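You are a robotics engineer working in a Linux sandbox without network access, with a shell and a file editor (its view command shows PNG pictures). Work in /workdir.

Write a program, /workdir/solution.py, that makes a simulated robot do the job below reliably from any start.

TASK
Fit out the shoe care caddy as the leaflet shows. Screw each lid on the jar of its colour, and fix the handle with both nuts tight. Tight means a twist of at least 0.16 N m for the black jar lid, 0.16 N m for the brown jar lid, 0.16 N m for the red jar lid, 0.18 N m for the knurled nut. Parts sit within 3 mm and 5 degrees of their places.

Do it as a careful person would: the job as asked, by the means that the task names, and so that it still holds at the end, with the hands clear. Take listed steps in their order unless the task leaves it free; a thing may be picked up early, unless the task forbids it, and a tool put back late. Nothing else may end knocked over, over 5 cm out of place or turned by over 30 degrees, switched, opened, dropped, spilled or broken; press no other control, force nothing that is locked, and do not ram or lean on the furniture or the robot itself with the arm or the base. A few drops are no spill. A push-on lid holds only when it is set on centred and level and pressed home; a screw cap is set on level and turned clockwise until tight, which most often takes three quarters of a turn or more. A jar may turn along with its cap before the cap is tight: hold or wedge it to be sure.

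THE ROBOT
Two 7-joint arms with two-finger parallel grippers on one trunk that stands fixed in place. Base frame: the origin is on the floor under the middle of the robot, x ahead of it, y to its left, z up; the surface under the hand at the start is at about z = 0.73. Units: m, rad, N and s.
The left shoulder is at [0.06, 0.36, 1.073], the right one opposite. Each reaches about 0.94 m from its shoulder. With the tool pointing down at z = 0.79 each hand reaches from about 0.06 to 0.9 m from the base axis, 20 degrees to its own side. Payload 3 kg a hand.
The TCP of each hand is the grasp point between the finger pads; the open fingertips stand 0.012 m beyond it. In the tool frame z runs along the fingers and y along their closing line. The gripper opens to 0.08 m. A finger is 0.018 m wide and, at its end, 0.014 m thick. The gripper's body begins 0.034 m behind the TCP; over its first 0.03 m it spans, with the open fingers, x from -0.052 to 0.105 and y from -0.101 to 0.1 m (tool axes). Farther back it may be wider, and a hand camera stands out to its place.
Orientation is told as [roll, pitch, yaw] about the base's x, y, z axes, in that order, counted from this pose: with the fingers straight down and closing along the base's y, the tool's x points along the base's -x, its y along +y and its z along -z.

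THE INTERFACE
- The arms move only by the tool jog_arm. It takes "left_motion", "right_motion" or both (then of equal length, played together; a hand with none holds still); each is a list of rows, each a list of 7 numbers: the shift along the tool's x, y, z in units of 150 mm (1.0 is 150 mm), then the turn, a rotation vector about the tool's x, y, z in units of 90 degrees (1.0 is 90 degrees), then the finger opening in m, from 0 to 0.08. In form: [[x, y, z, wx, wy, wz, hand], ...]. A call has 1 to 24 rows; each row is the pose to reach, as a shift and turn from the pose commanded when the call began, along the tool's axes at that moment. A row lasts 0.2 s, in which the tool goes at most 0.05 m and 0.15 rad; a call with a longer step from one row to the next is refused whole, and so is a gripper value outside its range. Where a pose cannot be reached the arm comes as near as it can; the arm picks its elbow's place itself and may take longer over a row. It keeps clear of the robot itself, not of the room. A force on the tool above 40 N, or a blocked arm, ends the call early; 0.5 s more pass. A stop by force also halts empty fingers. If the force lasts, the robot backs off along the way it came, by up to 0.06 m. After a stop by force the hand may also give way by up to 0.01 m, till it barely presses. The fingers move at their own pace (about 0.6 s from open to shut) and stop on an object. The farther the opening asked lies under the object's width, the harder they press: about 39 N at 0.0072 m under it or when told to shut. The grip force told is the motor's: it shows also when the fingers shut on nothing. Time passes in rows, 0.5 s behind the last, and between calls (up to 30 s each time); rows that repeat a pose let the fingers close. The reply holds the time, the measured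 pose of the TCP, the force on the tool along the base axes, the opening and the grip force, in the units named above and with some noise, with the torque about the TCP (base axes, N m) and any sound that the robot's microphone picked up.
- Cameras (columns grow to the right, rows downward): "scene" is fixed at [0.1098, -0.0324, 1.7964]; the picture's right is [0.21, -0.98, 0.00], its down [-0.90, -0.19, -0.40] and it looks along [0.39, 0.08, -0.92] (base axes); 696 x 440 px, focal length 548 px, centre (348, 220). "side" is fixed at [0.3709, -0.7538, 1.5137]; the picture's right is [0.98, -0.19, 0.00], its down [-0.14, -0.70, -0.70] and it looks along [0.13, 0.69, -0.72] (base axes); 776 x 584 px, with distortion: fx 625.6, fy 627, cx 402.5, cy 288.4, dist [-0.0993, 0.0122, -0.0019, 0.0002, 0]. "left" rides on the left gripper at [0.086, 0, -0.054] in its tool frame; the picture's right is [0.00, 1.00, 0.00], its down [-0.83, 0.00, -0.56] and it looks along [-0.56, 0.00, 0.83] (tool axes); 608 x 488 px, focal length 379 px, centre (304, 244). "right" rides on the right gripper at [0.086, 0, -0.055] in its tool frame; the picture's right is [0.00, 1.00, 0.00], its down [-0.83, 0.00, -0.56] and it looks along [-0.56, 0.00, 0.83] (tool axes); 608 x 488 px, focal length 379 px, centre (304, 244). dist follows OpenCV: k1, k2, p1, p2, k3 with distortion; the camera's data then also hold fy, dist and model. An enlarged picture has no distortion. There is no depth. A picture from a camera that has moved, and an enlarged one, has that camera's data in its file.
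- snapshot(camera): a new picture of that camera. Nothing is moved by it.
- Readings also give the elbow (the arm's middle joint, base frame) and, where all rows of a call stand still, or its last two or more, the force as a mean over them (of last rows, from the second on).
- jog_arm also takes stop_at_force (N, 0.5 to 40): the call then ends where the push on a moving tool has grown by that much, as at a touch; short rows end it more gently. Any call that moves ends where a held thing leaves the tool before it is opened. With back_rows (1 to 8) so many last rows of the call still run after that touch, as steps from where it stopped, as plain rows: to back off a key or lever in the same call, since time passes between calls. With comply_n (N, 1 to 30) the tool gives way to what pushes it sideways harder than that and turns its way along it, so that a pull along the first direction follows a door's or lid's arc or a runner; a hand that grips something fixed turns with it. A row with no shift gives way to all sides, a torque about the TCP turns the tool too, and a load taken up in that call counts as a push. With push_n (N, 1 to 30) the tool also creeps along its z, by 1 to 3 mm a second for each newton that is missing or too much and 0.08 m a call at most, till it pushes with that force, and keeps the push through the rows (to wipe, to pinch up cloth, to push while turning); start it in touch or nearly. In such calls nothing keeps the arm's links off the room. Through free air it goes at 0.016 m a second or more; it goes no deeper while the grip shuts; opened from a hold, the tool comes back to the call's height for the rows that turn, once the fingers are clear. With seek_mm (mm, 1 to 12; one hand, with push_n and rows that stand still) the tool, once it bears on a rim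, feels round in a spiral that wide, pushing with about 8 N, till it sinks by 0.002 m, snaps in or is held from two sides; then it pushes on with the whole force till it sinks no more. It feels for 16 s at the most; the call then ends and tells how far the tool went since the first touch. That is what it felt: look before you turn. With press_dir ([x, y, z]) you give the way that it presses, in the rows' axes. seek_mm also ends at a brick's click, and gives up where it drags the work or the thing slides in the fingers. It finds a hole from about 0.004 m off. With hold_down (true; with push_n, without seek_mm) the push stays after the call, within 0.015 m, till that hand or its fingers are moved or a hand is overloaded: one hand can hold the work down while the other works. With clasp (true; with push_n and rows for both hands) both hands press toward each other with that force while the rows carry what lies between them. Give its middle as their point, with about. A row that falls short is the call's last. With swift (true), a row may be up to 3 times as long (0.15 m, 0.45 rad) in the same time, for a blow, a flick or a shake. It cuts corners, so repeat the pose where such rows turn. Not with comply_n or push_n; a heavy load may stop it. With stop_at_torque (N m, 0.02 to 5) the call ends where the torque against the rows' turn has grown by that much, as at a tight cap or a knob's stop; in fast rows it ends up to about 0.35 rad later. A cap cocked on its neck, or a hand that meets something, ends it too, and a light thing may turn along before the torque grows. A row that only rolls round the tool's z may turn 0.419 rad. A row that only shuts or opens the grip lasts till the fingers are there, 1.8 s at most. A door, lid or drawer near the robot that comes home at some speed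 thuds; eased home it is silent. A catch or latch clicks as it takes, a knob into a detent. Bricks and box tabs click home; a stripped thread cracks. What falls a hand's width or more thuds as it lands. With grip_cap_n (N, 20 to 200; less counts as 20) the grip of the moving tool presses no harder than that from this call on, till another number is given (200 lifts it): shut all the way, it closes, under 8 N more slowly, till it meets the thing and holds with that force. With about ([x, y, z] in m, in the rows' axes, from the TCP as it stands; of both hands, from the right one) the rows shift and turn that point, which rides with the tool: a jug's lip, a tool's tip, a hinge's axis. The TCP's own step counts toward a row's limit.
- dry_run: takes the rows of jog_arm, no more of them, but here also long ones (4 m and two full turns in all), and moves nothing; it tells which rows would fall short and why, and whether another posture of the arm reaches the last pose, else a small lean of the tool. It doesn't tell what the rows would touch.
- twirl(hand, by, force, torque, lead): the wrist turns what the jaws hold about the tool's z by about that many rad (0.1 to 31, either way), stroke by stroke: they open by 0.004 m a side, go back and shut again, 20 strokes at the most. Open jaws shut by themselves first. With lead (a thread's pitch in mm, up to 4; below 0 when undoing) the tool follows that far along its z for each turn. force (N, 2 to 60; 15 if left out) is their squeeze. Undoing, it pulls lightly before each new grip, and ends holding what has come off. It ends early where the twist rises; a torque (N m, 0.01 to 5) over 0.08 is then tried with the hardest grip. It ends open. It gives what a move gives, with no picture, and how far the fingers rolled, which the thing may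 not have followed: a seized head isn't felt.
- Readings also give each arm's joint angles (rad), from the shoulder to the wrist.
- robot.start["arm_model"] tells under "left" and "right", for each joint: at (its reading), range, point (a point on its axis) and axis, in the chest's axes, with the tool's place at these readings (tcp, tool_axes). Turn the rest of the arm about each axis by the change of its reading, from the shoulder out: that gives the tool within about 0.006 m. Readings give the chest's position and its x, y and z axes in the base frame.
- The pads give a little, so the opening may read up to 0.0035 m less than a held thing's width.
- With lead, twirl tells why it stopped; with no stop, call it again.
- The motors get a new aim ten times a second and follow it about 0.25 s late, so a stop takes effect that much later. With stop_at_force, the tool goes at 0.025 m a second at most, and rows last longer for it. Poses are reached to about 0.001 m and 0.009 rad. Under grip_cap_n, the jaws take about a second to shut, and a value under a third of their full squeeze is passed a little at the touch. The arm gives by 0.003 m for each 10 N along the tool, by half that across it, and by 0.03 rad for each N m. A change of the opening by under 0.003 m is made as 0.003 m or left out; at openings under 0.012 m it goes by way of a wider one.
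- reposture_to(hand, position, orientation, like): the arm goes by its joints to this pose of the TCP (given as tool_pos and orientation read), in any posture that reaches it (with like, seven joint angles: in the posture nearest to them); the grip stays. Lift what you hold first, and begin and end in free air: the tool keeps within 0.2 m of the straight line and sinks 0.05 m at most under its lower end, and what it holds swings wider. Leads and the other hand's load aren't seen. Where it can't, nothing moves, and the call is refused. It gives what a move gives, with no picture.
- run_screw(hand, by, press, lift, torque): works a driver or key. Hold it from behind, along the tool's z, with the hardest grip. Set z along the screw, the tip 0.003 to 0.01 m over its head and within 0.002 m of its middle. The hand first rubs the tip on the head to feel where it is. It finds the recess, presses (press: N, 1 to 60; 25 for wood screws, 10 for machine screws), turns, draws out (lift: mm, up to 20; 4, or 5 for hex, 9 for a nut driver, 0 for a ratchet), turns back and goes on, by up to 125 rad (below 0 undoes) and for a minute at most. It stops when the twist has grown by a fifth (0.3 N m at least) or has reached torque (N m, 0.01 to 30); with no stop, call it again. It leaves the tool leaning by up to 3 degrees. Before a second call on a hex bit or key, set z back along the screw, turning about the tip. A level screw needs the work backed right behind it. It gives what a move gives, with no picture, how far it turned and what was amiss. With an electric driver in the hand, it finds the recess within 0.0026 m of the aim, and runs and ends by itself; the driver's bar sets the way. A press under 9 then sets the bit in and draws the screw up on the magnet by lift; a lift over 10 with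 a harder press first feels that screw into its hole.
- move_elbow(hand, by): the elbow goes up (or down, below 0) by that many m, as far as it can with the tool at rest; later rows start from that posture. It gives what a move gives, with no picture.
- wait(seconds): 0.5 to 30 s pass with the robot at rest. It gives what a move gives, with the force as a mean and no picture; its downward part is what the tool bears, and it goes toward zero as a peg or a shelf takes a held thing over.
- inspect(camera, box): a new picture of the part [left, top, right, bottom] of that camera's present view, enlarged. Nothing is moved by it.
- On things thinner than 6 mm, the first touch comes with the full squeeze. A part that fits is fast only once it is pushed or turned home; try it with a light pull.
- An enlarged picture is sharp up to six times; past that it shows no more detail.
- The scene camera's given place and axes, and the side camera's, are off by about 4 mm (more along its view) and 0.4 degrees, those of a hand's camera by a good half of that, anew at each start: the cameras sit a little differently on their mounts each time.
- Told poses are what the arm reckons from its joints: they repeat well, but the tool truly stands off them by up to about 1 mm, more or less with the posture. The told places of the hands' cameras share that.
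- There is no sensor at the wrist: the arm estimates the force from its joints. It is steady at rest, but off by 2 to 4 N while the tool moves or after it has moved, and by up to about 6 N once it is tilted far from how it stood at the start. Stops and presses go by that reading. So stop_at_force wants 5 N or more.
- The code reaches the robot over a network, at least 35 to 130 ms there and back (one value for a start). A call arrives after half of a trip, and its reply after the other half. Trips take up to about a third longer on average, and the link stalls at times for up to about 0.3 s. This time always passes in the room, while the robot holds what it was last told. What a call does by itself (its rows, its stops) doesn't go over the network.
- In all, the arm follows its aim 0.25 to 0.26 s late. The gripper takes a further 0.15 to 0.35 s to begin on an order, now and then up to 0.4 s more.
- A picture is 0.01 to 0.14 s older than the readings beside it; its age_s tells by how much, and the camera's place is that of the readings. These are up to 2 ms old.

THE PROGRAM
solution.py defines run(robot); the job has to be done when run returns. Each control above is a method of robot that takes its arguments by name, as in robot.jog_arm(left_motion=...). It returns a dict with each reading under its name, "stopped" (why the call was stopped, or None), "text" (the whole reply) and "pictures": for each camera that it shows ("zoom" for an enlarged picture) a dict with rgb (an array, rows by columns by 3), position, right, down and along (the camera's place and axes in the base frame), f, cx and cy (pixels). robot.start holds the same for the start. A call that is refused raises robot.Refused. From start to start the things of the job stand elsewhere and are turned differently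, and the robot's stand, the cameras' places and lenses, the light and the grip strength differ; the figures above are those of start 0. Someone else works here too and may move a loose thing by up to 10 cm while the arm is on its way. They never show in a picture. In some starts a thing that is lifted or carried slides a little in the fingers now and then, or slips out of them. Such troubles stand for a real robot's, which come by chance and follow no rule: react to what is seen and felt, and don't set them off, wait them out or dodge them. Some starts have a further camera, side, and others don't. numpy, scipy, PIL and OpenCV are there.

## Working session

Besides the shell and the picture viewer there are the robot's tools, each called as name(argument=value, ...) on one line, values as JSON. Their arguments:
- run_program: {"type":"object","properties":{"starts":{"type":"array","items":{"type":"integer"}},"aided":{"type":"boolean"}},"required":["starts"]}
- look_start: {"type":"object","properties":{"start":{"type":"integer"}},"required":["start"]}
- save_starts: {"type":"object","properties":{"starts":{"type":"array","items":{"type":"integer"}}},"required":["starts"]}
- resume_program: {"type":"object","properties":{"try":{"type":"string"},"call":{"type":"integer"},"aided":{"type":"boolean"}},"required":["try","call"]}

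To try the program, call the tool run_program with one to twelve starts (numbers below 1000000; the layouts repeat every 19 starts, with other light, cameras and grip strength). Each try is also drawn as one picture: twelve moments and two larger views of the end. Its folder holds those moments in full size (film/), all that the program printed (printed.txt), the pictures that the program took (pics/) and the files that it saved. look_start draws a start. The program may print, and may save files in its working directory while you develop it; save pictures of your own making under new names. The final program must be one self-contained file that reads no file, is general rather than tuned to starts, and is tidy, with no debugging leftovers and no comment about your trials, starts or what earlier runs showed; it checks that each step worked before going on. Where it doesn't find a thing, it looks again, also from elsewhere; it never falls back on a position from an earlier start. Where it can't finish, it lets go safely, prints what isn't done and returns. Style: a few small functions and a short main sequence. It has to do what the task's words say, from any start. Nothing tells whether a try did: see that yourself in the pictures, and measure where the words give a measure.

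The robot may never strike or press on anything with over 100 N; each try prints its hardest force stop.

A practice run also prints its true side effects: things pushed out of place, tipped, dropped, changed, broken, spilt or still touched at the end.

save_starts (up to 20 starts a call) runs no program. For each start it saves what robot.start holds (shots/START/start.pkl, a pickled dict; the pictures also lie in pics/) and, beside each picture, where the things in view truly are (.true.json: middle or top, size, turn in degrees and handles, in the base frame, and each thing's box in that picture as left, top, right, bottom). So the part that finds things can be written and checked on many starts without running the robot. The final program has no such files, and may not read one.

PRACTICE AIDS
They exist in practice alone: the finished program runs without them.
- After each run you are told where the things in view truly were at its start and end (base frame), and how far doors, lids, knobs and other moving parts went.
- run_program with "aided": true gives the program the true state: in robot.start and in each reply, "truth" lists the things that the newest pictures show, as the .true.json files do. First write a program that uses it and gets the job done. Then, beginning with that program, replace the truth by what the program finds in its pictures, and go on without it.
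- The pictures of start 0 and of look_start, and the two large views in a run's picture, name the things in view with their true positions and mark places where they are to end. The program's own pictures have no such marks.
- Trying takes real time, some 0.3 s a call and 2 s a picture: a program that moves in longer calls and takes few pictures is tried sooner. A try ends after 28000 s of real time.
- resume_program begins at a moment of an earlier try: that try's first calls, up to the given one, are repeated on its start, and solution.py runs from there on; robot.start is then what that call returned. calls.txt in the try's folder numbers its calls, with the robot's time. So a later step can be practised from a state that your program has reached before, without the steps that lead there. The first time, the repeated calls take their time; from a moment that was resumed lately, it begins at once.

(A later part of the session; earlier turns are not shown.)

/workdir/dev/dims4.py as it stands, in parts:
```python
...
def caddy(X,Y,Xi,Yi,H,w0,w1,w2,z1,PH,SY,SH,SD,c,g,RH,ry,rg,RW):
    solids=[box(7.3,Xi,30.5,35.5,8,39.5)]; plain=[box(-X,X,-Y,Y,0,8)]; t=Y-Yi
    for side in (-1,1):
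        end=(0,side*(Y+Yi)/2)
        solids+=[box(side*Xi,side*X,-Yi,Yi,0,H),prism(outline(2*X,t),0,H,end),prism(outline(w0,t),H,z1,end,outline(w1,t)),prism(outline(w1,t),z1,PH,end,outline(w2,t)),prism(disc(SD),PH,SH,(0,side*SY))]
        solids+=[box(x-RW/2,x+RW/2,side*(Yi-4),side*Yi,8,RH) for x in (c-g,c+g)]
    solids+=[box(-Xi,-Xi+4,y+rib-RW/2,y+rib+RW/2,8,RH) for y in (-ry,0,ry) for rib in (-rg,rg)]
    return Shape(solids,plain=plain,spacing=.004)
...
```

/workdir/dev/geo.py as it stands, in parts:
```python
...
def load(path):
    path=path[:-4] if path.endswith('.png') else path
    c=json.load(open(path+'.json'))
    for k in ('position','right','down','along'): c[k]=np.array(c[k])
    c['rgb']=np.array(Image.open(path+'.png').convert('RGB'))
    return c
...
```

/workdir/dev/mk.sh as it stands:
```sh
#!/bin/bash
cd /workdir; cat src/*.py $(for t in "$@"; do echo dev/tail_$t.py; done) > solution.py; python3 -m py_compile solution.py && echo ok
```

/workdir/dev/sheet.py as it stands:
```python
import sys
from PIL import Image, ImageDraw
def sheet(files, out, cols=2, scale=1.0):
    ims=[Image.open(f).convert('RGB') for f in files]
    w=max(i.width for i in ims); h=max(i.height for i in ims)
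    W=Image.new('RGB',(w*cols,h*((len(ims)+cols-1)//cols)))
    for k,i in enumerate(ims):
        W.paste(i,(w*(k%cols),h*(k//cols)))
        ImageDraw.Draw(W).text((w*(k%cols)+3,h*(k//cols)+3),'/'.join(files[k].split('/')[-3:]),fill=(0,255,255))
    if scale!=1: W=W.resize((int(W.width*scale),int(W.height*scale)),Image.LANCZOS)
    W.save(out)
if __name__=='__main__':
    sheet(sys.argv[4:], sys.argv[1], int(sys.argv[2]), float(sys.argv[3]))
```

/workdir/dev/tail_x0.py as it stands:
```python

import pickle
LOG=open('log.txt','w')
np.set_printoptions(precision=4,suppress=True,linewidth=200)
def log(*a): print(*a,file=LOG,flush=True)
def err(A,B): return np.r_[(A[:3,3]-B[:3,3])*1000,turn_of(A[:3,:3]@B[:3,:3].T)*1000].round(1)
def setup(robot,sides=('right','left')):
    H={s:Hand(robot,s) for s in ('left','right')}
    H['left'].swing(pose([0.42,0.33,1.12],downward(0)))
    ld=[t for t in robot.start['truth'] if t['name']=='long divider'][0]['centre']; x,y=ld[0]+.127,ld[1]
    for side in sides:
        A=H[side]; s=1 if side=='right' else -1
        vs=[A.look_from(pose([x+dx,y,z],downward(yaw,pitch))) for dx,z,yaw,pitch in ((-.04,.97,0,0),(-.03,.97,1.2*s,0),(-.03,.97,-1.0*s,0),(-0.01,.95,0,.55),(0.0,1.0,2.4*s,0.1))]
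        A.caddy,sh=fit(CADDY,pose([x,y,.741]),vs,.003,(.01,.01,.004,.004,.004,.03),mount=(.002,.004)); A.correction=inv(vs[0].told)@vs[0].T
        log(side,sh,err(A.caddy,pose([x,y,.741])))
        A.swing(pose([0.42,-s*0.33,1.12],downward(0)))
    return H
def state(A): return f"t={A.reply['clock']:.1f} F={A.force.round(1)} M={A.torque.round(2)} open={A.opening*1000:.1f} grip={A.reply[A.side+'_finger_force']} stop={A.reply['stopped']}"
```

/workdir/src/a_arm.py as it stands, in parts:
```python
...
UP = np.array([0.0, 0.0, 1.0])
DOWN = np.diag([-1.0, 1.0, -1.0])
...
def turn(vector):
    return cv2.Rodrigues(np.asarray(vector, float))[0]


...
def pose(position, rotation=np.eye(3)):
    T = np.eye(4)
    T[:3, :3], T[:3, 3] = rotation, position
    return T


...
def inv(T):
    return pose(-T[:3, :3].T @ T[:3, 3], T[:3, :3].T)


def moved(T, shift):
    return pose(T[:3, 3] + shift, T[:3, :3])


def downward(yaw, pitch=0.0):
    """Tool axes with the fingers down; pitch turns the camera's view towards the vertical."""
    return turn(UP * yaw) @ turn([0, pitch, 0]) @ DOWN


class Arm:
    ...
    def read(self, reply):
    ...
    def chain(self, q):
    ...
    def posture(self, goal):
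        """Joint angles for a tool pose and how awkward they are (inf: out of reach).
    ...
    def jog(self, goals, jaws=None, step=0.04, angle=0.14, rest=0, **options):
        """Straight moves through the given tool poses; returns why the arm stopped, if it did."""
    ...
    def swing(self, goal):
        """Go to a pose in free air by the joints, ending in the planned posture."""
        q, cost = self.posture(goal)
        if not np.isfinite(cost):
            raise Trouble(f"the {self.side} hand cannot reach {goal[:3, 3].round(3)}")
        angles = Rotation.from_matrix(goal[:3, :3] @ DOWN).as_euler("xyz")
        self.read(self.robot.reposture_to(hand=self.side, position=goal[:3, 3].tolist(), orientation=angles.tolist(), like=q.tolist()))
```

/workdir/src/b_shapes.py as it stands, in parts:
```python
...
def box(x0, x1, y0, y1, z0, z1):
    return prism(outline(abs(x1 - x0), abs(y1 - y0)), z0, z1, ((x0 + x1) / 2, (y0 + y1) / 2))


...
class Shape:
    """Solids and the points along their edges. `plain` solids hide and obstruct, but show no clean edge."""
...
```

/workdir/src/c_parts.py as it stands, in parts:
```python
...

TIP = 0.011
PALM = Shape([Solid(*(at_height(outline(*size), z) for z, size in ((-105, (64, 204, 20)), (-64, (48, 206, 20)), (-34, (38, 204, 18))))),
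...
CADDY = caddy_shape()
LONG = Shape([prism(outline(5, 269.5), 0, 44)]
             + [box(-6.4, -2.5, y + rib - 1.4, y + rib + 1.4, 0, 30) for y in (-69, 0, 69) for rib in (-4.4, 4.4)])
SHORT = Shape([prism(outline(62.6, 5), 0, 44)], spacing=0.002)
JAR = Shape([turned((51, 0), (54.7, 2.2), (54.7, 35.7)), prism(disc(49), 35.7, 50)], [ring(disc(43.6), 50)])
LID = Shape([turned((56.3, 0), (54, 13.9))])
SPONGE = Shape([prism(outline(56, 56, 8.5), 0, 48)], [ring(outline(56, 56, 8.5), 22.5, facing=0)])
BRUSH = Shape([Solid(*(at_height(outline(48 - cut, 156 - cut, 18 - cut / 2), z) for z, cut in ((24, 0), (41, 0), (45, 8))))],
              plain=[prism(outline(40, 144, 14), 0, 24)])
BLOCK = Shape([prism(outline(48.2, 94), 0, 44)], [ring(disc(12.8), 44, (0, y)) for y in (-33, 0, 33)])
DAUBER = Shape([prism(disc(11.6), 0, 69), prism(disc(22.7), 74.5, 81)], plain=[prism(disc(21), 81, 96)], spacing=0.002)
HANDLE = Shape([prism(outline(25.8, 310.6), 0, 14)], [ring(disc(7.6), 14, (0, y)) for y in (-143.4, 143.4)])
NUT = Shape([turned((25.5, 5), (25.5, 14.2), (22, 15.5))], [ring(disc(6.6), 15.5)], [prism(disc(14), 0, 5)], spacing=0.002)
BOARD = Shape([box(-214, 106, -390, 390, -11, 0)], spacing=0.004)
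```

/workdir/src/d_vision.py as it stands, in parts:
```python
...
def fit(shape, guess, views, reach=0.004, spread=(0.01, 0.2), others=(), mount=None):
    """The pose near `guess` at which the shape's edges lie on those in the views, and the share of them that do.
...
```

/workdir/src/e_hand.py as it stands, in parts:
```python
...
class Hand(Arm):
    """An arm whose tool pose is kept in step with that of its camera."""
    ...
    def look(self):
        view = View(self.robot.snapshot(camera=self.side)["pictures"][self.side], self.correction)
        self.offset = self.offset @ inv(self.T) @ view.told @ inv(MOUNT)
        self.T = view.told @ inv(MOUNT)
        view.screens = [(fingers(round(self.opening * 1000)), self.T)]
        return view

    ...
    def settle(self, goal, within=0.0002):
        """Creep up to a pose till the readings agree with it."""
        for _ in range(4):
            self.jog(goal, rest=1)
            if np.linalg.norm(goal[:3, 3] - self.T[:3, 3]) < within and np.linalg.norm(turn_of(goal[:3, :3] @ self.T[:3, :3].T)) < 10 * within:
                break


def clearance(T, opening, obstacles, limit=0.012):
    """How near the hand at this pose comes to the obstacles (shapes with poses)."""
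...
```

View /workdir/pics/a.png

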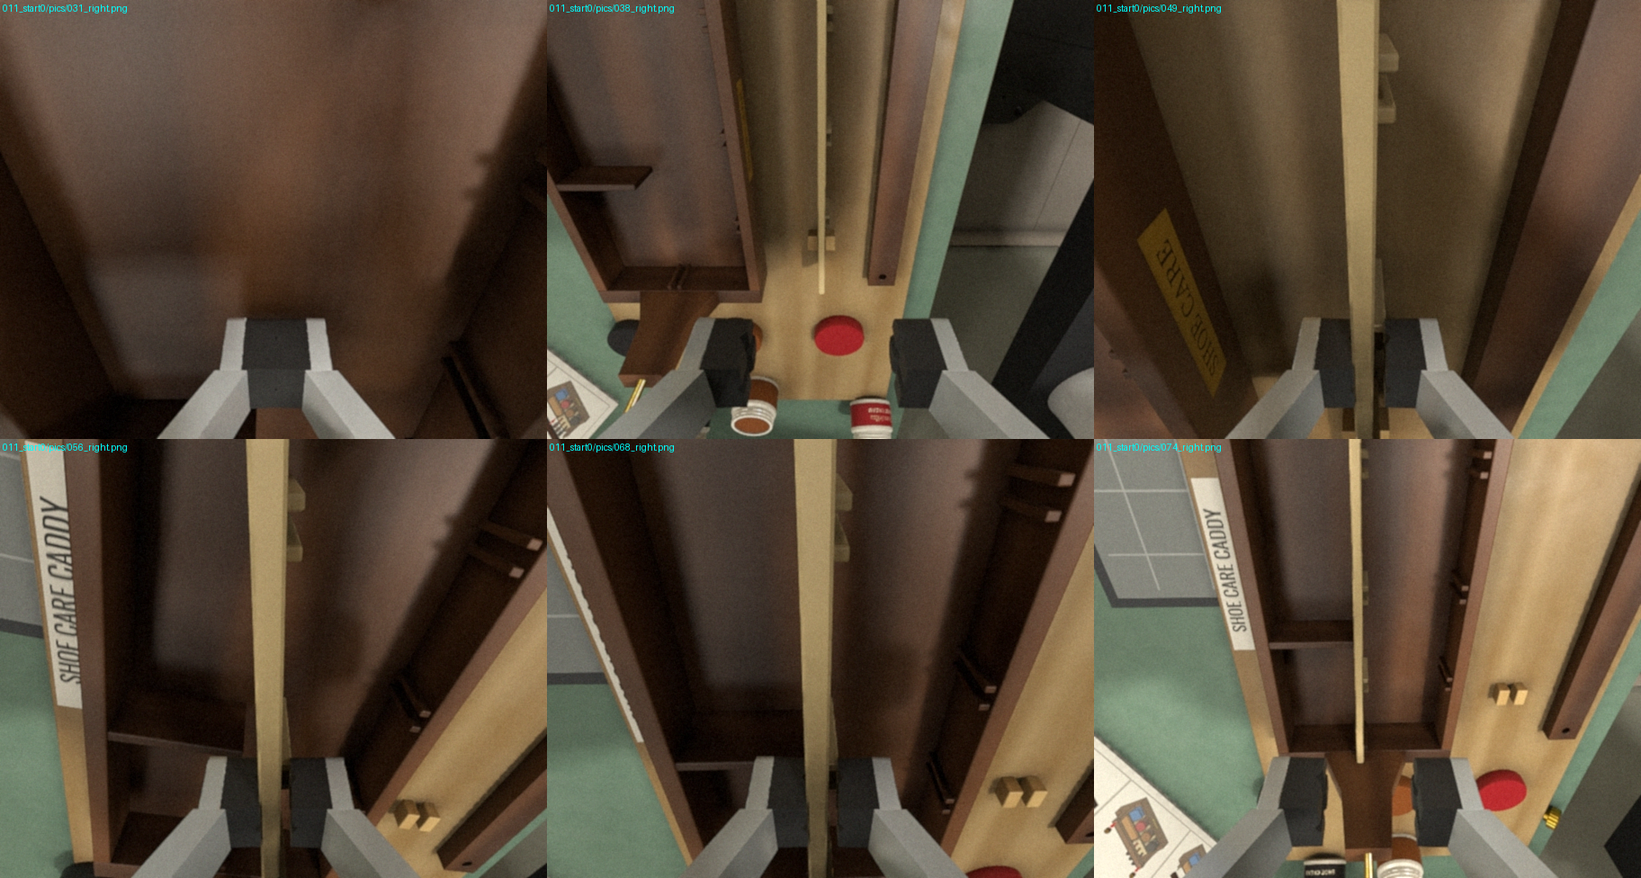

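```bash
cd /workdir; sed -i 's/^TIP = 0.011/TIP = 0.012/' src/c_parts.py
python3 - <<'E'
s=open('/workdir/src/a_arm.py').read()
s+='''
    def glide(self, goal):
        """Carry something to a pose, the way round that the joints allow and no lower than either end."""
        start, end, height = self.q, self.posture(goal)[0], max(self.T[2, 3], goal[2, 3])
        path = [self.chain(start + share * (end - start))[0] for share in (0.25, 0.5, 0.75)]
        return self.jog([moved(T, UP * (height - T[2, 3])) for T in [self.T, *path, goal]] + [goal], rest=1)
'''
open('/workdir/src/a_arm.py','w').write(s)
E
cat >> src/c_parts.py <<'E'
RACK = Shape([box(-194, -166, -355, -205, 0, 25)])
TABLE = Shape([box(-260, 600, -900, 640, -60, -11)], spacing=0.1)


def grips(depth, shape, yaws=(0,), leans=(0,), shifts=((0, 0),)):
    """Tool poses on a part with the fingertips so many mm under its top, each with a cost."""
    return [(pose([x / 1000, y / 1000, shape.high[2] - depth / 1000 + TIP * np.cos(lean) + 0.009 * abs(np.sin(lean))], downward(yaw, lean)),
             2 * abs(lean) + np.hypot(x, y) / 50) for yaw in yaws for lean in leans for x, y in shifts]


class Part:
    """A thing to be fitted: how it looks, how it is held and its `spot` in the caddy's frame.

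    It looks the same after a turn by 1 / `sides`. The fingers let it go `drop` mm over its spot."""

    def __init__(self, name, shape, sides, width, holds, spot, drop=0.0):
        self.name, self.shape, self.width, self.holds = name, shape, width / 1000, holds
        self.turns = [pose([0, 0, 0], turn(UP * 2 * np.pi * k / sides)) for k in range(sides)]
        self.spot, self.drop = pose(np.array(spot) / 1000), drop / 1000
        self.T = None


def kit():
    """The parts in the order of the leaflet."""
    across, leans = (np.pi / 2, -np.pi / 2), (0, -0.2, 0.2, -0.4, 0.4)
    cells = {"black": 103.5, "brown": 34.5, "red": -34.5}
    holes = {"black": 118.5, "brown": 85.5, "red": 52.5}
    return [Part("long divider", LONG, 1, 5, grips(12, LONG, across), (4, 0, 8)),
            *(Part("short divider", SHORT, 2, 5, grips(14, SHORT, (0,), (0, -0.15, 0.15), [(x, 0) for x in (0, -8, -14, 8, 14)]), (-30.5, y, 8))
              for y in (69, 0, -69)),
            *(Part(f"{colour} jar", JAR, 24, 49, grips(9, JAR, leans=leans), (-30.5, y, 8), 4) for colour, y in cells.items()),
            *(Part(f"{colour} lid", LID, 36, 55, grips(7, LID), (-30.5, y, 46)) for colour, y in cells.items()),
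            Part("brush", BRUSH, 2, 48, grips(11, BRUSH, across[:1], leans, [(0, y) for y in (0, -12, 12)]), (34.5, -52.5, 8), 11),
            Part("sponge", SPONGE, 4, 56, grips(10, SPONGE, leans=leans), (-30.5, -103.5, 8), 7),
            Part("dauber block", BLOCK, 2, 48, grips(8, BLOCK, across[:1], leans, [(0, y) for y in (0, -12, 12)]), (34.5, 85.5, 8), 9),
            *(Part(f"{colour} dauber", DAUBER, 24, 22, grips(24, DAUBER, leans=leans), (34.5, y, 22)) for colour, y in holes.items()),
            Part("handle", HANDLE, 2, 26, grips(12, HANDLE, across[:1], leans), (0, 0, 118.2)),
            *(Part("nut", NUT, 24, 25.5, grips(11, NUT), (0, y, 132.2)) for y in (143.4, -143.4))]
E
cat > src/g_plan.py <<'E'


# ---------------------------------------------------------------- planning

def ranked(poses, opening, obstacles):
    """The tool poses at which the hand is clear, with a cost for being near things."""
    gaps = [clearance(T, opening, obstacles) for T in poses]
    return sorted([(0.003 / gap, T) for gap, T in zip(gaps, poses) if gap > 0.0003], key=lambda option: option[0])


def easiest(hand, options):
    """Of ranked poses, the one that suits this hand best."""
    best = np.inf, None
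    for cost, T in options:
        if cost < best[0]:
            cost += hand.posture(T)[1]
            if cost < best[0] and np.isfinite(hand.posture(moved(T, UP * 0.15))[1]):
                best = cost, T
    return best


def plan(hands, part, goal, obstacles):
    """The hand, and its poses for taking the part and for setting it down at the goal."""
    best = np.inf, None, None, None
    for grip, cost in sorted(part.holds, key=lambda hold: hold[1]):
        if cost < best[0]:
            takes = ranked([part.T @ S @ grip for S in part.turns], min(part.width + 0.014, 0.08), obstacles)
            puts = ranked([goal @ S @ grip for S in part.turns], part.width + 0.006, obstacles)
            for hand in hands:
                (take_cost, take), (put_cost, put) = easiest(hand, takes), easiest(hand, puts)
                best = min(best, (cost + take_cost + put_cost, hand, take, put), key=lambda option: option[0])
    return best
E
cat > dev/tail_x2.py <<'E'
import time
NAMES={'black jar':'black cream jar','brown jar':'brown cream jar','red jar':'red cream jar','black lid':'black jar lid','brown lid':'brown jar lid','brush':'horsehair brush','sponge':'shine sponge','handle':'caddy handle','black dauber':'black cream dauber','brown dauber':'brown cream dauber','red dauber':'red cream dauber'}
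def seed(robot,parts):
    truth=list(robot.start['truth'])
    for p in parts:
        m=[t for t in truth if t['name']==NAMES.get(p.name,p.name)]
        if not m: continue
        t=m[0]; truth.remove(t); yaw=np.radians(t['yaw']+90)
        p.T=pose(t['centre'],turn(UP*yaw))@pose(-p.shape.middle)
def obst(C,parts,but=None): return [(BOARD,C),(TABLE,C),(CADDY,C),(RACK,C)]+[(p.shape,p.T) for p in parts if p is not but and p.T is not None]
def take_up(A,part,take,others):
    A.jaws=min(part.width+.016,.08)
    if A.T[2,3]<.96: A.jog(moved(A.T,UP*(.97-A.T[2,3])))
    A.swing(moved(take,UP*max(.15,.97-take[2,3]))); A.jog(moved(take,UP*.15),rest=2); vs=[A.look()]
    A.jog(take@pose([0,0,-.06]),rest=2); vs.append(A.look())
    T,sh=fit(part.shape,part.T,vs,.005,(.005,.2),others); log(part.name,'seen',round(sh,2),err(T,part.T))
    take=T@inv(part.T)@take; part.T=T
    A.jog(take@pose([0,0,-.02])); A.jog(take,stop_at_force=8); log(' down',err(A.T,take),state(A)); A.settle(take,.0005)
    A.jog(A.T,jaws=0.0,rest=3); log(' shut',err(A.T,take),state(A))
    G=inv(part.T)@take
    A.jog(moved(A.T,UP*.06),rest=1); v=A.look()
    Q,sh=fit(part.shape,A.T@inv(G),[v],.002,(.002,.03)); log(' in hand',round(sh,2),err(inv(A.T)@Q,inv(G)),state(A))
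    return G,inv(Q)@A.T
def bring(A,part,G,put,C,others,hover):
    A.glide(moved(put,UP*.14)); v=A.look()
    Q,sh=fit(part.shape,A.T@inv(G),[v],.002,(.002,.03)); log(' in hand',round(sh,2),err(inv(A.T)@Q,inv(G)),state(A))
    A.jog(moved(put,UP*(hover+.01)),rest=2); v2=A.look(); Q2,sh=fit(part.shape,A.T@inv(G),[v2],.002,(.002,.03)); log(' in hand',round(sh,2),err(inv(A.T)@Q2,inv(G)),state(A))
    v.screens.append((part.shape,Q)); v2.screens.append((part.shape,Q2))
    C2,sh=fit(CADDY,C,[v,v2],.002,(.001,.001,.0005,.002,.002,.005),others[4:]); log(' caddy',round(sh,2),err(C2,C))
    return C2,[v,v2]
def fitpart(H,parts,part,hover,hands=None):
    C=H['right'].caddy; ob=obst(C,parts,part); t=time.process_time()
    cost,A,take,put=plan(hands or H.values(),part,moved(C@part.spot,UP*part.drop),ob); log('==',part.name,cost,A and A.side,time.process_time()-t)
    log('  take',err(take,pose([0,0,0],DOWN)),'put',err(put,pose([0,0,0],DOWN)))
    for B in H.values():
        if B is not A and abs(B.T[1,3])<.32 or B is not A and B.T[2,3]<1.1:
            B.jog(moved(B.T,UP*max(0,.98-B.T[2,3]))); B.swing(pose([0.42,(.33 if B.side=='left' else -.33),1.12],downward(0)))
    G0=inv(part.T)@take
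    G,Gm=take_up(A,part,take,ob[2:]); put=A.caddy@inv(C)@put
    C2,vs=bring(A,part,G,put,A.caddy,ob,hover); put=C2@inv(A.caddy)@put
    return A,put,G,C2,ob,vs
def release(A,part,put,G,C2,ob):
    A.jog(A.T,jaws=part.width+.008,rest=3); A.jog(moved(A.T,UP*.05),rest=2); v=A.look(); A.jog(moved(A.T,UP*.08),rest=2); v2=A.look()
    goal=moved(put@inv(G),-UP*part.drop)
    Q,sh=fit(part.shape,goal,[v,v2],.003,(.003,.05),others=ob[2:]); log(' final',round(sh,2),err(Q,goal)); part.T=Q
def run(robot):
    H=setup(robot); parts=kit(); seed(robot,parts)
    for part in parts[:4]+[parts[5]]:
        A,put,G,C2,ob,vs=fitpart(H,parts,part,.045)
        if part.shape is LONG:
            askew=put@inv(G)@pose([0,0,0],turn(UP*.0))@G
        A.settle(moved(put,UP*.036)); A.jog(moved(put,-UP*(.003 if not part.drop else 0)),step=.005,stop_at_force=10); log(' put',err(A.T,put),state(A))
        release(A,part,put,G,C2,ob)
    pickle.dump(({s:(h.correction,h.caddy) for s,h in H.items()},[p.T for p in parts]),open('state.pkl','wb'))
E
python3 - <<'E'
s=open('/workdir/dev/tail_x2.py').read()
s=s.replace("A,put,G,C2,ob,vs=fitpart(H,parts,part,.045)","A,put,G,C2,ob,vs=fitpart(H,parts,part,.115 if part.shape is LONG else .045)")
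s=s.replace("""        if part.shape is LONG:
            askew=put@inv(G)@pose([0,0,0],turn(UP*.0))@G
""","""        if part.shape is LONG:
            askew=put@inv(G)@pose([0,0,0],turn(UP*.25))@G
            A.jog([moved(askew,UP*.125),moved(askew,UP*.037)]); A.jog(moved(put,UP*.036),angle=.03,stop_at_force=8); log(' turned',state(A))
""")
open('/workdir/dev/tail_x2.py','w').write(s)
E
dev/mk.sh x0 x2; cat > dev/t_plan.py <<'E'
from lab import *
os.chdir('/tmp'); exec(open('/workdir/dev/tail_x0.py').read()); exec(open('/workdir/dev/tail_x2.py').read())
class R: start=pickle.load(open('/workdir/shots/0/start.pkl','rb'))
R.start['truth']=json.load(open(glob.glob('/workdir/shots/0/**/*scene.true.json',recursive=True)[0]))
H={s:Hand(R,s) for s in ('left','right')}; parts=kit(); seed(R,parts); C=pose([.568,-.009,.741])
for p in parts:
    if p.T is None: continue
    t=time.time(); cost,A,take,put=plan(H.values(),p,moved(C@p.spot,UP*p.drop),obst(C,parts,p)); 
    print(p.name,round(cost,2),A and A.side,round(time.time()-t,1),A and err(take,pose(p.T[:3,3],DOWN)),A and err(put,pose((C@p.spot)[:3,3],DOWN))); p.T=C@p.spot
E
cd dev; python3 t_plan.py
```

```text
okTraceback (most recent call last):
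  File "/workdir/dev/t_plan.py", line 5, in <module>
    H={s:Hand(R,s) for s in ('left','right')}; parts=kit(); seed(R,parts); C=pose([.568,-.009,.741])
                                                            ~~~~^^^^^^^^^
  File "<string>", line 6, in seed
TypeError: string indices must be integers, not 'str'
```

```bash
cd /workdir/dev; python3 - <<'E'
s=open('t_plan.py').read()
s=s.replace("recursive=True)[0]))","recursive=True)[0]))['things']")
open('t_plan.py','w').write(s)
E
python3 t_plan.py
```

```text
long divider 0.53 right 0.1 [   0.     0.    44.     0.     0.  1570.8] [   0.     0.    44.     0.     0.  1570.8]
short divider 1.3 right 0.7 [   8.     0.    43.2  235.4   -0.  3132.8] [  -8.     0.    43.2    0.  -150.     0. ]
short divider 0.55 right 0.8 [   0.     0.    42.     0.     0.  3141.6] [ 0.  0. 42.  0.  0.  0.]
short divider 1.28 right 0.7 [   8.     0.    43.2  235.4   -0.  3132.8] [  -8.     0.    43.2    0.  -150.     0. ]
black jar 3.28 left 2.9 [   0.     0.    53.     0.     0.  1745.3] [    0.      0.     57.     -0.     -0.  -1570.8]
brown jar 3.28 left 3.7 [   0.     0.    53.     0.     0.  -855.2] [   0.     0.    57.     0.     0.  1047.2]
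red jar 3.52 left 4.0 [   0.     0.    53.     0.     0.  -767.9] [   0.     0.    57.     0.     0.  2356.2]
black lid 3.8 left 0.8 [   0.     0.    18.9    0.     0.  2914.7] [    0.      0.     18.9     0.      0.  -1396.3]
brown lid 3.8 left 0.7 [    0.      0.     18.9     0.      0.  -1047.2] [   0.     0.    18.9    0.     0.  1047.2]
brush 3.52 right 1.1 [-12.   -1.   46.    0.    0.   87.3] [   0.   -12.    57.     0.     0.  1570.8]
sponge inf None 0.5 None None
dauber block 3.53 right 0.7 [   0.   -12.    48.     0.     0.  1570.8] [   0.   -12.    57.     0.     0.  1570.8]
black dauber 0.53 left 1.2 [   0.     0.    84.     0.     0.  2094.4] [   0.     0.    84.     0.     0.  -523.6]
brown dauber 0.54 left 1.3 [   0.     0.    84.     0.     0.  2094.4] [    0.      0.     84.     -0.     -0.  -1570.8]
red dauber 0.55 left 1.8 [  0.    0.   84.    0.    0.  523.6] [    0.      0.     84.     -0.     -0.  -1570.8]
handle 1.78 right 0.5 [   0.     0.    14.     0.     0.  1570.8] [   0.     0.    14.     0.     0.  1570.8]
```

```bash
cd /workdir; python3 - <<'E'
s=open('src/g_plan.py').read()
s=s.replace('''    gaps = [clearance(T, opening, obstacles) for T in poses]
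    return sorted([(0.003 / gap, T) for gap, T in zip(gaps, poses) if gap > 0.0003], key=lambda option: option[0])
''','''    clear = [T for T in poses if clearance(T, opening, obstacles, 0.001) > 0.0003]
    options = [(0.006 / max(clearance(moved(T, UP * 0.008), opening, obstacles, 0.008), 0.0003), T) for T in clear]
    return sorted(options, key=lambda option: option[0])
''')
open('src/g_plan.py','w').write(s)
s=open('src/c_parts.py').read()
a=[l for l in s.split('\n') if 'Part("brush"' in l][0]; b=[l for l in s.split('\n') if 'Part("sponge"' in l][0]
s=s.replace(a+'\n'+b,b+'\n'+a)
open('src/c_parts.py','w').write(s)
E
dev/mk.sh x0 x2; cd dev; python3 t_plan.py
```

```text
ok
long divider 1.53 right 0.1 [   0.     0.    44.     0.     0.  1570.8] [   0.     0.    44.     0.     0.  1570.8]
short divider 2.14 right 0.7 [  8.    0.   43.2   0.  150.    0. ] [  -8.     0.    43.2 -235.4    0.  3132.8]
short divider 1.53 right 1.3 [   0.     0.    42.     0.     0.  3141.6] [ 0.  0. 42.  0.  0.  0.]
short divider 2.13 right 0.9 [  8.    0.   43.2   0.  150.    0. ] [  -8.     0.    43.2 -235.4    0.  3132.8]
black jar 1.53 left 3.2 [   0.     0.    53.     0.     0.  1745.3] [    0.      0.     57.     -0.     -0.  -1570.8]
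brown jar 1.53 left 4.1 [   0.     0.    53.     0.     0.  -855.2] [   0.     0.    57.     0.     0.  1047.2]
red jar 1.77 left 4.2 [   0.     0.    53.     0.     0.  -767.9] [   0.     0.    57.     0.     0.  2356.2]
black lid 1.78 left 0.9 [   0.     0.    18.9    0.     0.  2914.7] [    0.      0.     18.9    -0.     -0.  -1570.8]
brown lid 1.78 left 0.7 [    0.      0.     18.9     0.      0.  -1047.2] [   0.     0.    18.9    0.     0.  1047.2]
sponge 1.53 right 0.6 [   0.     0.    50.     0.     0.  -855.2] [   0.     0.    57.     0.     0.  1570.8]
brush 2.22 right 1.2 [-12.   -1.   46.    0.    0.   87.3] [   0.   -12.    57.     0.     0.  1570.8]
dauber block 2.61 right 0.7 [   0.   -12.    48.     0.     0.  1570.8] [   0.   -12.    57.     0.     0.  1570.8]
black dauber 1.53 left 2.9 [  0.    0.   84.    0.    0.  523.6] [   0.    0.   84.    0.    0. 2618.]
brown dauber 1.54 left 3.2 [  0.    0.   84.    0.    0.  523.6] [   0.     0.    84.     0.     0.  1047.2]
red dauber 1.55 left 3.7 [  0.    0.   84.    0.    0.  523.6] [   0.     0.    84.     0.     0.  1047.2]
handle 1.53 right 0.6 [   0.     0.    14.     0.     0.  1570.8] [   0.     0.    14.     0.     0.  1570.8]
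```

run_program(starts=[0], aided=true)

```text
start 0: the program ran to its end; ended at 233 s after 180 calls; force stops 0; side effects: none; picture: runs/012_start0/film.png
truly, at the start (base frame, m): long divider middle [0.441, -0.009, 0.763], turned -90.0 degrees; short divider middle [0.473, -0.214, 0.763], turned -90.0 degrees; short divider middle [0.473, -0.256, 0.763], turned -90.0 degrees; short divider middle [0.473, -0.298, 0.763], turned -90.0 degrees; black cream jar middle [0.621, 0.393, 0.763], turned 10.0 degrees; black cream dauber middle [0.388, -0.234, 0.789], turned -90.0 degrees; brown cream jar middle [0.527, 0.347, 0.766], turned -124.0 degrees; brown cream dauber middle [0.388, -0.289, 0.789], turned -90.0 degrees; red cream jar middle [0.375, 0.398, 0.762], turned -29.0 degrees; red cream dauber middle [0.388, -0.344, 0.789], turned -90.0 degrees; dauber block middle [0.558, -0.254, 0.763], turned -90.0 degrees; shine sponge middle [0.724, -0.301, 0.754], turned 131.0 degrees; horsehair brush middle [0.591, -0.391, 0.763], turned -175.0 degrees; caddy handle middle [0.385, -0.009, 0.748], turned -90.0 degrees; black jar lid middle [0.655, 0.239, 0.748], turned -113.0 degrees; brown jar lid middle [0.538, 0.236, 0.748], turned -90.0 degrees
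truly, at the end (base frame, m): long divider middle [0.571, -0.01, 0.771], turned -90.0 degrees; short divider middle [0.537, 0.06, 0.771], turned 90.0 degrees; short divider middle [0.537, -0.009, 0.771], turned 90.0 degrees; short divider middle [0.538, -0.079, 0.771], turned 90.0 degrees; black cream jar middle [0.621, 0.393, 0.763], turned 10.0 degrees; black cream dauber middle [0.388, -0.234, 0.789], turned -90.0 degrees; brown cream jar middle [0.535, 0.03, 0.774], turned -153.0 degrees; brown cream dauber middle [0.388, -0.289, 0.789], turned -90.0 degrees; red cream jar middle [0.375, 0.398, 0.761], turned -29.0 degrees; red cream dauber middle [0.388, -0.344, 0.789], turned -90.0 degrees; dauber block middle [0.558, -0.254, 0.763], turned -90.0 degrees; shine sponge middle [0.724, -0.301, 0.754], turned 131.0 degrees; horsehair brush middle [0.591, -0.391, 0.763], turned -175.0 degrees; caddy handle middle [0.385, -0.009, 0.748], turned -90.0 degrees; black jar lid middle [0.655, 0.239, 0.748], turned -113.0 degrees; brown jar lid middle [0.538, 0.236, 0.748], turned -90.0 degrees
```

```bash
cd /workdir; cut -c1-190 runs/012_start0/log.txt; tail -3 runs/012_start0/calls.txt
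```

```text
right 0.8124563689118908 [ 0.6 -0.4 -0.5 -0.9 -0.8  2.1]
left 0.8198809735571818 [1.  0.  0.7 0.2 0.  0.3]
== long divider 1.532089607209477 right 0.11111564299999999
  take [ 443.    -9.   785.     0.     0.  1570.8] put [ 572.5   -9.4  792.5   -1.4    0.1 1572.9]
long divider seen 0.74 [  1.1  -0.3  -0.6   6.4 -16.3   1.8]
 down [ 0.3 -0.1  0.4 -0.7 -2.6 -4.5] t=58.5 F=[ 0.1 -0.9  0.4] M=[ 0.12 -0.13  0.09] open=20.4 grip=0.0 stop=None
 shut [-0.2 -0.2  0.6  8.3 -1.6  1.5] t=64.4 F=[ 0.1 -2.3  1.9] M=[ 0.14 -0.02  0.03] open=4.1 grip=38.9 stop=None
 in hand 0.78 [-0.2  0.1  0.1 -4.4  1.9  1.6] t=65.6 F=[ 1.  -1.5  0.8] M=[ 0.22 -0.07 -0.06] open=4.1 grip=38.9 stop=None
 in hand 0.86 [  0.    0.7  -0.7 -12.7   3.   -0.7] t=68.1 F=[ 1.  -1.5  0.7] M=[0.07 0.03 0.03] open=4.1 grip=38.9 stop=None
 in hand 0.87 [ -0.    0.7  -0.7 -11.5  -1.3  -0.9] t=69.4 F=[ 0.7 -1.1  0.6] M=[0.02 0.19 0.  ] open=4.1 grip=39.1 stop=None
 caddy 0.83 [-0.3 -0.2  0.5 -2.8 -1.  -0.5]
 turned t=73.6 F=[0.6 0.1 1.3] M=[ 0.14 -0.13 -0.08] open=4.1 grip=38.8 stop=None
 put [ 0.4 -0.3 -0.2  8.9  1.5 -0.9] t=79.8 F=[-1.8  0.3  8.7] M=[0.22 0.2  0.  ] open=4.1 grip=39.2 stop=None
 final 0.86 [ 0.  -0.4 -0.2  7.7 10.   0.2]
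== short divider 2.143888552666046 right 0.7672242650000003
  take [ 481.  -214.   784.2    0.   150.     0. ] put [  529.9    59.5   791.6   236.5    -1.2 -3130.5]
short divider seen 0.79 [  0.7  -0.3  -0.9   1.4 -10.   -3.6]
 down [ 0.1  0.4  0.5  2.4 -0.3 -0.5] t=95.2 F=[ 1.5 -1.1  1.6] M=[0.12 0.03 0.11] open=21.1 grip=0.0 stop=None
 shut [ 0.1 -0.2 -0.8 -6.5 -2.2 -1.2] t=101.0 F=[ 0.3 -0.4  1. ] M=[ 0.12 -0.1  -0.01] open=4.1 grip=39.3 stop=None
 in hand 0.88 [-0.9  0.4  0.4 -9.  -3.8  1.7] t=102.1 F=[ 0.3 -1.2  1.1] M=[0.16 0.02 0.01] open=4.1 grip=38.9 stop=None
 in hand 0.94 [  0.3   0.2  -1.8  -0.7 -10.    0.1] t=109.2 F=[ 0.6 -2.2  0.6] M=[ 0.3  -0.14 -0.09] open=4.1 grip=39.0 stop=None
 in hand 0.95 [  0.5   0.3  -2.2  -1.2 -12.3  -1.8] t=110.9 F=[ 0.4 -0.7  1.9] M=[-0.09 -0.07  0.  ] open=4.1 grip=38.5 stop=None
 caddy 0.82 [ 0.3 -0.2  0.2  0.4  0.1 -1.1]
 put [ 0.1 -0.4 -1.8  0.2 -2.3  0.8] t=117.5 F=[1.5 0.  2. ] M=[ 0.02  0.12 -0.01] open=4.1 grip=39.1 stop=stopped in row 8 (right hand): the force on the tool changed by as much as was aske
 final 0.92 [ 2.4 -0.8  1.9  7.1 -7.1  3.9]
== short divider 1.534479921623352 right 1.1205403620000003
  take [ 473.  -256.   783.     0.     0.  3141.6] put [538.   -9.5 790.4  -0.9  -0.8   2.1]
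short divider seen 0.83 [ 0.7 -1.2  0.  -6.6  5.1  8.8]
 down [-0.2 -0.1 -0.4 -3.8 -4.3  3.8] t=131.7 F=[ 0.1 -1.2  1.9] M=[0.   0.03 0.06] open=21.1 grip=0.0 stop=None
 shut [-0.1  0.1  0.6 -3.8 -6.2 -5.2] t=137.5 F=[-0.1 -1.5  0.3] M=[ 0.12 -0.15 -0.03] open=4.4 grip=39.3 stop=None
 in hand 0.87 [ 0.4 -0.5  0.1 18.6  9.1 -4.3] t=138.7 F=[ 1.3 -0.5  0.4] M=[ 0.07  0.12 -0.07] open=4.1 grip=39.0 stop=None
 in hand 0.83 [ 0.3 -0.   0.2  4.8  8.9 -1.2] t=145.8 F=[ 0.4 -1.5  1.2] M=[ 0.19 -0.12  0.05] open=4.1 grip=38.8 stop=None
 in hand 0.81 [ 0.6  0.   0.2  5.4 13.4 -2.4] t=147.4 F=[ 1.2 -1.2 -0.5] M=[0.17 0.12 0.05] open=4.1 grip=38.7 stop=None
 caddy 0.87 [-0.  -0.5  0.1 -0.3 -0.1  0.5]
 put [ 0.1  0.4  1.3  2.8 -5.5 -3.2] t=154.1 F=[ 1.1 -1.4  2.2] M=[ 0.02  0.1  -0.01] open=4.1 grip=38.8 stop=stopped in row 8 (right hand): the force on the tool changed by as much as was a
 final 0.85 [ 0.3  1.1  1.6 10.4  1.1 -1.2]
== short divider 2.1364391789836006 right 0.821812306
  take [ 481.  -298.   784.2    0.   150.     0. ] put [  530.2   -78.5   791.7   236.5    -1.2 -3130.5]
short divider seen 0.76 [ 1.  -0.2 -1.   4.1 -9.4  3.5]
 down [ 0.7  0.3 -0.4 -0.3 -5.9  0. ] t=169.4 F=[-0.2 -1.   0.9] M=[ 0.18 -0.22 -0.01] open=21.1 grip=0.1 stop=None
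 shut [-0.1  0.1 -0.2 -2.3  3.   0.3] t=172.1 F=[ 0.9 -1.1  0.9] M=[ 0.07 -0.06 -0.18] open=4.1 grip=39.0 stop=None
 in hand 0.85 [ -1.7  -0.    0.1   1.9 -15.4   1.9] t=173.3 F=[ 0.  -0.5 -0.1] M=[ 0.01 -0.1  -0.07] open=4.1 grip=39.1 stop=None
 in hand 0.93 [ 0.2  0.  -1.1  3.6 -5.   0.7] t=180.5 F=[ 1.6 -1.3  2. ] M=[ 0.19  0.   -0.05] open=4.1 grip=39.0 stop=None
 in hand 0.91 [ 0.4  0.2 -1.1  3.  -3.2 -2.6] t=182.2 F=[ 0.8 -1.2  1.1] M=[ 0.16 -0.06  0.05] open=4.1 grip=38.6 stop=None
 caddy 0.82 [ 0.  -0.6  0.1  1.1  0.4  0.8]
 put [-0.3  0.1 -0.9  2.6 -1.   4.3] t=188.9 F=[ 0.2 -0.3  0.7] M=[-0.04 -0.23  0.  ] open=4.1 grip=39.5 stop=stopped in row 8 (right hand): the force on the tool changed by as much as was a
 final 0.93 [ 2.1 -0.1  2.6  1.2  1.2  8.7]
== brown jar 1.5310767803573797 left 3.3116439339999992
  take [ 527.   347.   794.     0.     0.  -855.2] put [  538.     25.1   805.4    -0.3    -1.3 -1306.9]
brown jar seen 0.86 [  1.8  -0.9   0.4 -12.3  -8.2  52.7]
 down [ 0.3  0.6 -1.  -4.6  4.3 -2.8] t=209.4 F=[-0.8 -0.5  0.1] M=[ 0.01 -0.05 -0.01] open=65.1 grip=0.1 stop=None
 shut [ 0.  -0.1  0.2 -3.4 -4.2 -2.7] t=215.1 F=[ 0.4  1.1 -1. ] M=[ 0.    0.09 -0.07] open=47.4 grip=38.8 stop=None
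 in hand 0.87 [ 1.5  0.2 -0.3 -3.2 18.7  1.7] t=216.3 F=[ 0.9  0.8 -1.1] M=[-0.01  0.1   0.08] open=47.4 grip=38.9 stop=None
 in hand 0.85 [ 1.8  0.3 -0.5 -3.2 19.8  1.5] t=220.2 F=[ 0.   0.  -1.9] M=[-0.1   0.05 -0.03] open=47.4 grip=39.2 stop=None
 in hand 0.88 [ 1.9  0.2 -0.6 -2.1 19.9  0.4] t=221.9 F=[1.2 0.7 0.5] M=[ 0.06  0.06 -0.08] open=47.4 grip=38.8 stop=None
 caddy 0.86 [-0.1 -0.7  0.4  0.5 -0.3  0.4]
 put [-0.2 -0.2  0.7  2.2  5.3 -0.6] t=228.2 F=[-0.1  0.7 -0.6] M=[-0.17  0.1  -0.1 ] open=47.4 grip=38.5 stop=None
 final 0.43 [  0.5   0.9  -1.5 -18.6 -11.2  -2.5]
178 231.3 s snapshot
179 232.7 s jog_arm
180 232.7 s snapshot
```

```bash
cd /workdir; r=runs/012_start0/pics; ls $r/*.png | tail -8; python3 dev/sheet.py pics/a.png 3 0.9 $(ls $r/*.png | tail -6)
```

```text
runs/012_start0/pics/179_right.png
runs/012_start0/pics/185_left.png
runs/012_start0/pics/187_left.png
runs/012_start0/pics/197_left.png
runs/012_start0/pics/199_left.png
runs/012_start0/pics/201_left.png
runs/012_start0/pics/210_left.png
runs/012_start0/pics/212_left.png
```

View /workdir/pics/a.png

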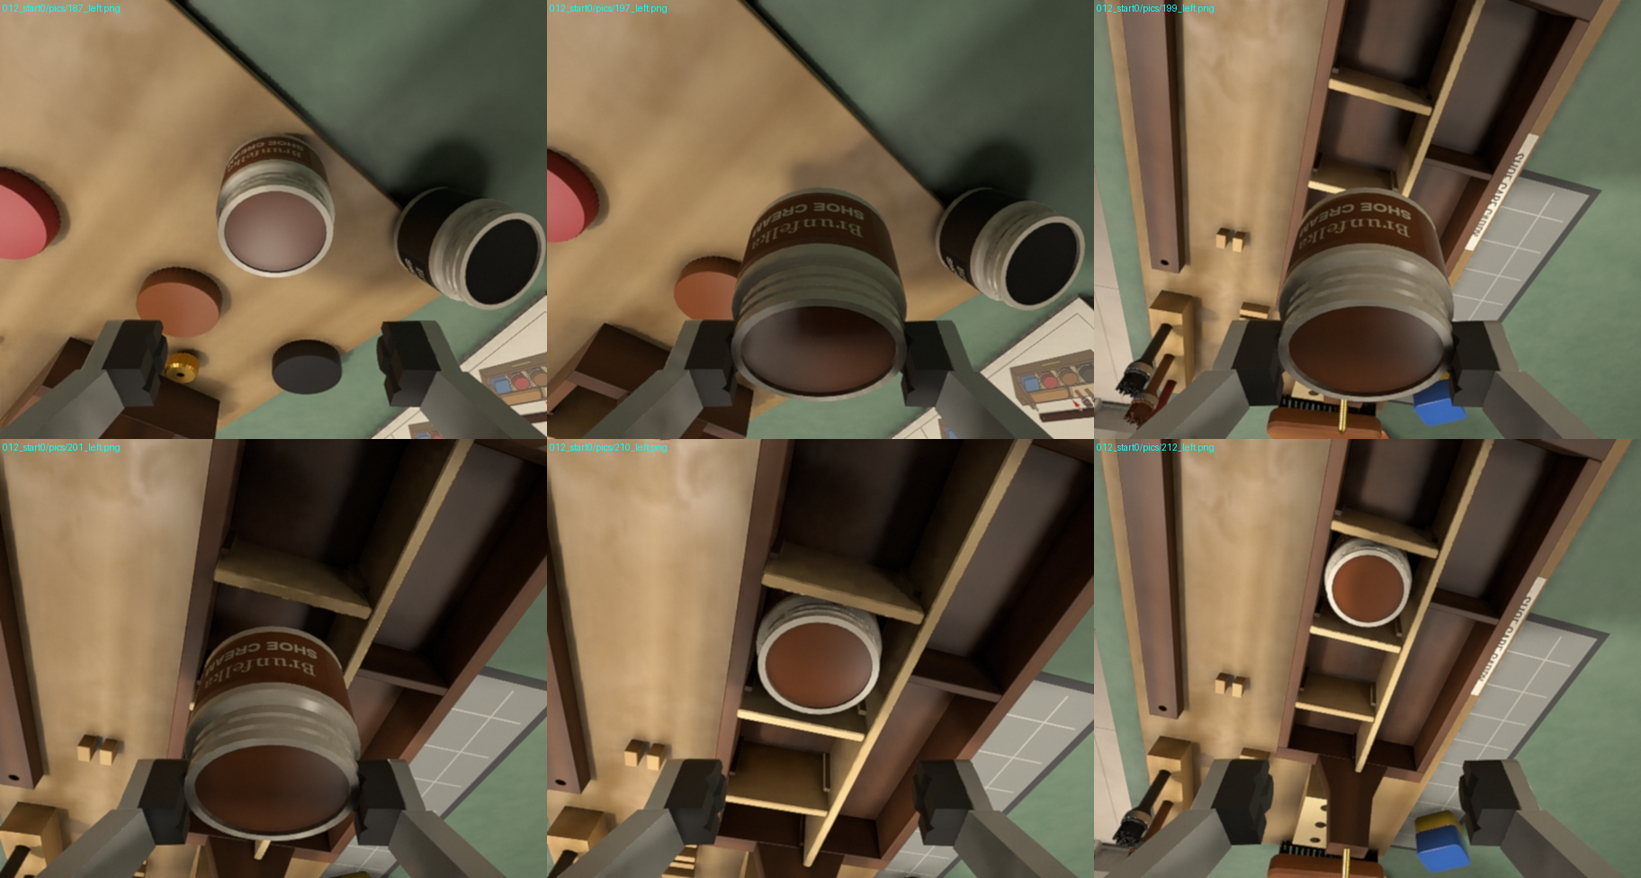

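```bash
cd /workdir; python3 - <<'E'
s=open('dev/tail_x2.py').read()
i=s.index('def run(')
open('dev/tail_x2.py','w').write(s[:i])
E
cat >> dev/tail_x2.py <<'E'
def resume(robot,run,start=0):
    base=pickle.load(open(f'/workdir/shots/{start}/start.pkl','rb'))
    for k in ('arm_model',): robot.start.setdefault(k,base[k])
    H={s:Hand(robot,s) for s in ('left','right')}; cal,Ts=pickle.load(open(f'/workdir/runs/{run}/state.pkl','rb')); parts=kit()
    for s,h in H.items(): h.correction,h.caddy=cal[s]; h.jaws=round(h.opening,3)
    for p,T in zip(parts,Ts): p.T=T
    return H,parts
def tr(robot,*names):
    t=robot.snapshot(camera='scene').get('truth') or []
    return [(x['name'],x['centre'],x['yaw'],x['tilt']) for x in t if x['name'] in names]
def save(H,parts): pickle.dump(({s:(h.correction,h.caddy) for s,h in H.items()},[p.T for p in parts]),open('state.pkl','wb'))
E
cat > dev/tail_x3.py <<'E'
def run(robot):
    H,parts=resume(robot,'012_start0'); A=H['left']; jar,lid=parts[5],parts[8]
    ob=obst(A.caddy,parts,jar); v=A.look(); A.jog(moved(A.T,-UP*.07),rest=2); v2=A.look()
    jar.T,sh=fit(JAR,pose([.5355,.030,.7495]),[v,v2],.003,(.005,.005,.001,.005,.005,.01),ob[2:]); log('jar',sh,jar.T[:3,3])
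    lid.spot=inv(A.caddy)@pose(jar.T[:3,3]+[0,0,.038])
    A,put,G,C2,ob,vs=fitpart(H,parts,lid,.03,[A])
    J,sh=fit(JAR,jar.T,vs,.002,(.002,.002,.001,.005,.005,.01),obst(A.caddy,parts,jar)[2:]); log('jar',sh,err(J,jar.T))
    put=pose(J[:3,3]+UP*(.038+G[2,3]),downward(np.arctan2(-put[0,1],put[1,1])))
    A.settle(moved(put,UP*.016)); A.look(); save(H,parts)
    A.jog(moved(put,-UP*.003),step=.002,stop_at_force=6); log('touch',err(A.T,put),state(A)); A.look(); log(tr(robot,'brown jar lid','brown cream jar'))
    for k in range(6):
        A.jog(A.T@pose([0,0,0],turn(UP*.5)),angle=.1,push_n=8,stop_at_torque=.3); log('turn',err(A.T,put),state(A)); log(tr(robot,'brown jar lid','brown cream jar'))
        if k==0: log(A.reply['text'])
    A.look()
E
dev/mk.sh x0 x2 x3
```

```text
ok
```

resume_program(try="012_start0", call=179, aided=true)

```text
start 0: the program ran to its end; ended at 274 s after 43 calls; force stops 0; side effects: caddy lid brown is still touched; picture: runs/013_start0/film.png
truly, at the start (base frame, m): long divider middle [0.441, -0.009, 0.763], turned -90.0 degrees; short divider middle [0.473, -0.214, 0.763], turned -90.0 degrees; short divider middle [0.473, -0.256, 0.763], turned -90.0 degrees; short divider middle [0.473, -0.298, 0.763], turned -90.0 degrees; black cream jar middle [0.621, 0.393, 0.763], turned 10.0 degrees; black cream dauber middle [0.388, -0.234, 0.789], turned -90.0 degrees; brown cream jar middle [0.527, 0.347, 0.766], turned -124.0 degrees; brown cream dauber middle [0.388, -0.289, 0.789], turned -90.0 degrees; red cream jar middle [0.375, 0.398, 0.762], turned -29.0 degrees; red cream dauber middle [0.388, -0.344, 0.789], turned -90.0 degrees; dauber block middle [0.558, -0.254, 0.763], turned -90.0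 degrees; shine sponge middle [0.724, -0.301, 0.754], turned 131.0 degrees; horsehair brush middle [0.591, -0.391, 0.763], turned -175.0 degrees; caddy handle middle [0.385, -0.009, 0.748], turned -90.0 degrees; black jar lid middle [0.655, 0.239, 0.748], turned -113.0 degrees; brown jar lid middle [0.538, 0.236, 0.748], turned -90.0 degrees
truly, at the end (base frame, m): long divider middle [0.571, -0.01, 0.771], turned -92.0 degrees; short divider middle [0.54, 0.06, 0.771], turned 88.0 degrees; short divider middle [0.537, -0.009, 0.771], turned 87.0 degrees; short divider middle [0.535, -0.078, 0.771], turned 88.0 degrees; black cream jar middle [0.621, 0.393, 0.763], turned 10.0 degrees; black cream dauber middle [0.388, -0.234, 0.789], turned -90.0 degrees; brown cream jar middle [0.535, 0.027, 0.774], turned -163.0 degrees; brown cream dauber middle [0.388, -0.289, 0.789], turned -90.0 degrees; red cream jar middle [0.375, 0.398, 0.761], turned -29.0 degrees; red cream dauber middle [0.388, -0.344, 0.789], turned -90.0 degrees; dauber block middle [0.558, -0.254, 0.763], turned -90.0 degrees; shine sponge middle [0.724, -0.301, 0.754], turned 131.0 degrees; horsehair brush middle [0.591, -0.391, 0.763], turned -175.0 degrees; caddy handle middle [0.385, -0.009, 0.748], turned -90.0 degrees; black jar lid middle [0.655, 0.239, 0.748], turned -113.0 degrees; brown jar lid middle [0.535, 0.027, 0.799], turned -119.0 degrees
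```

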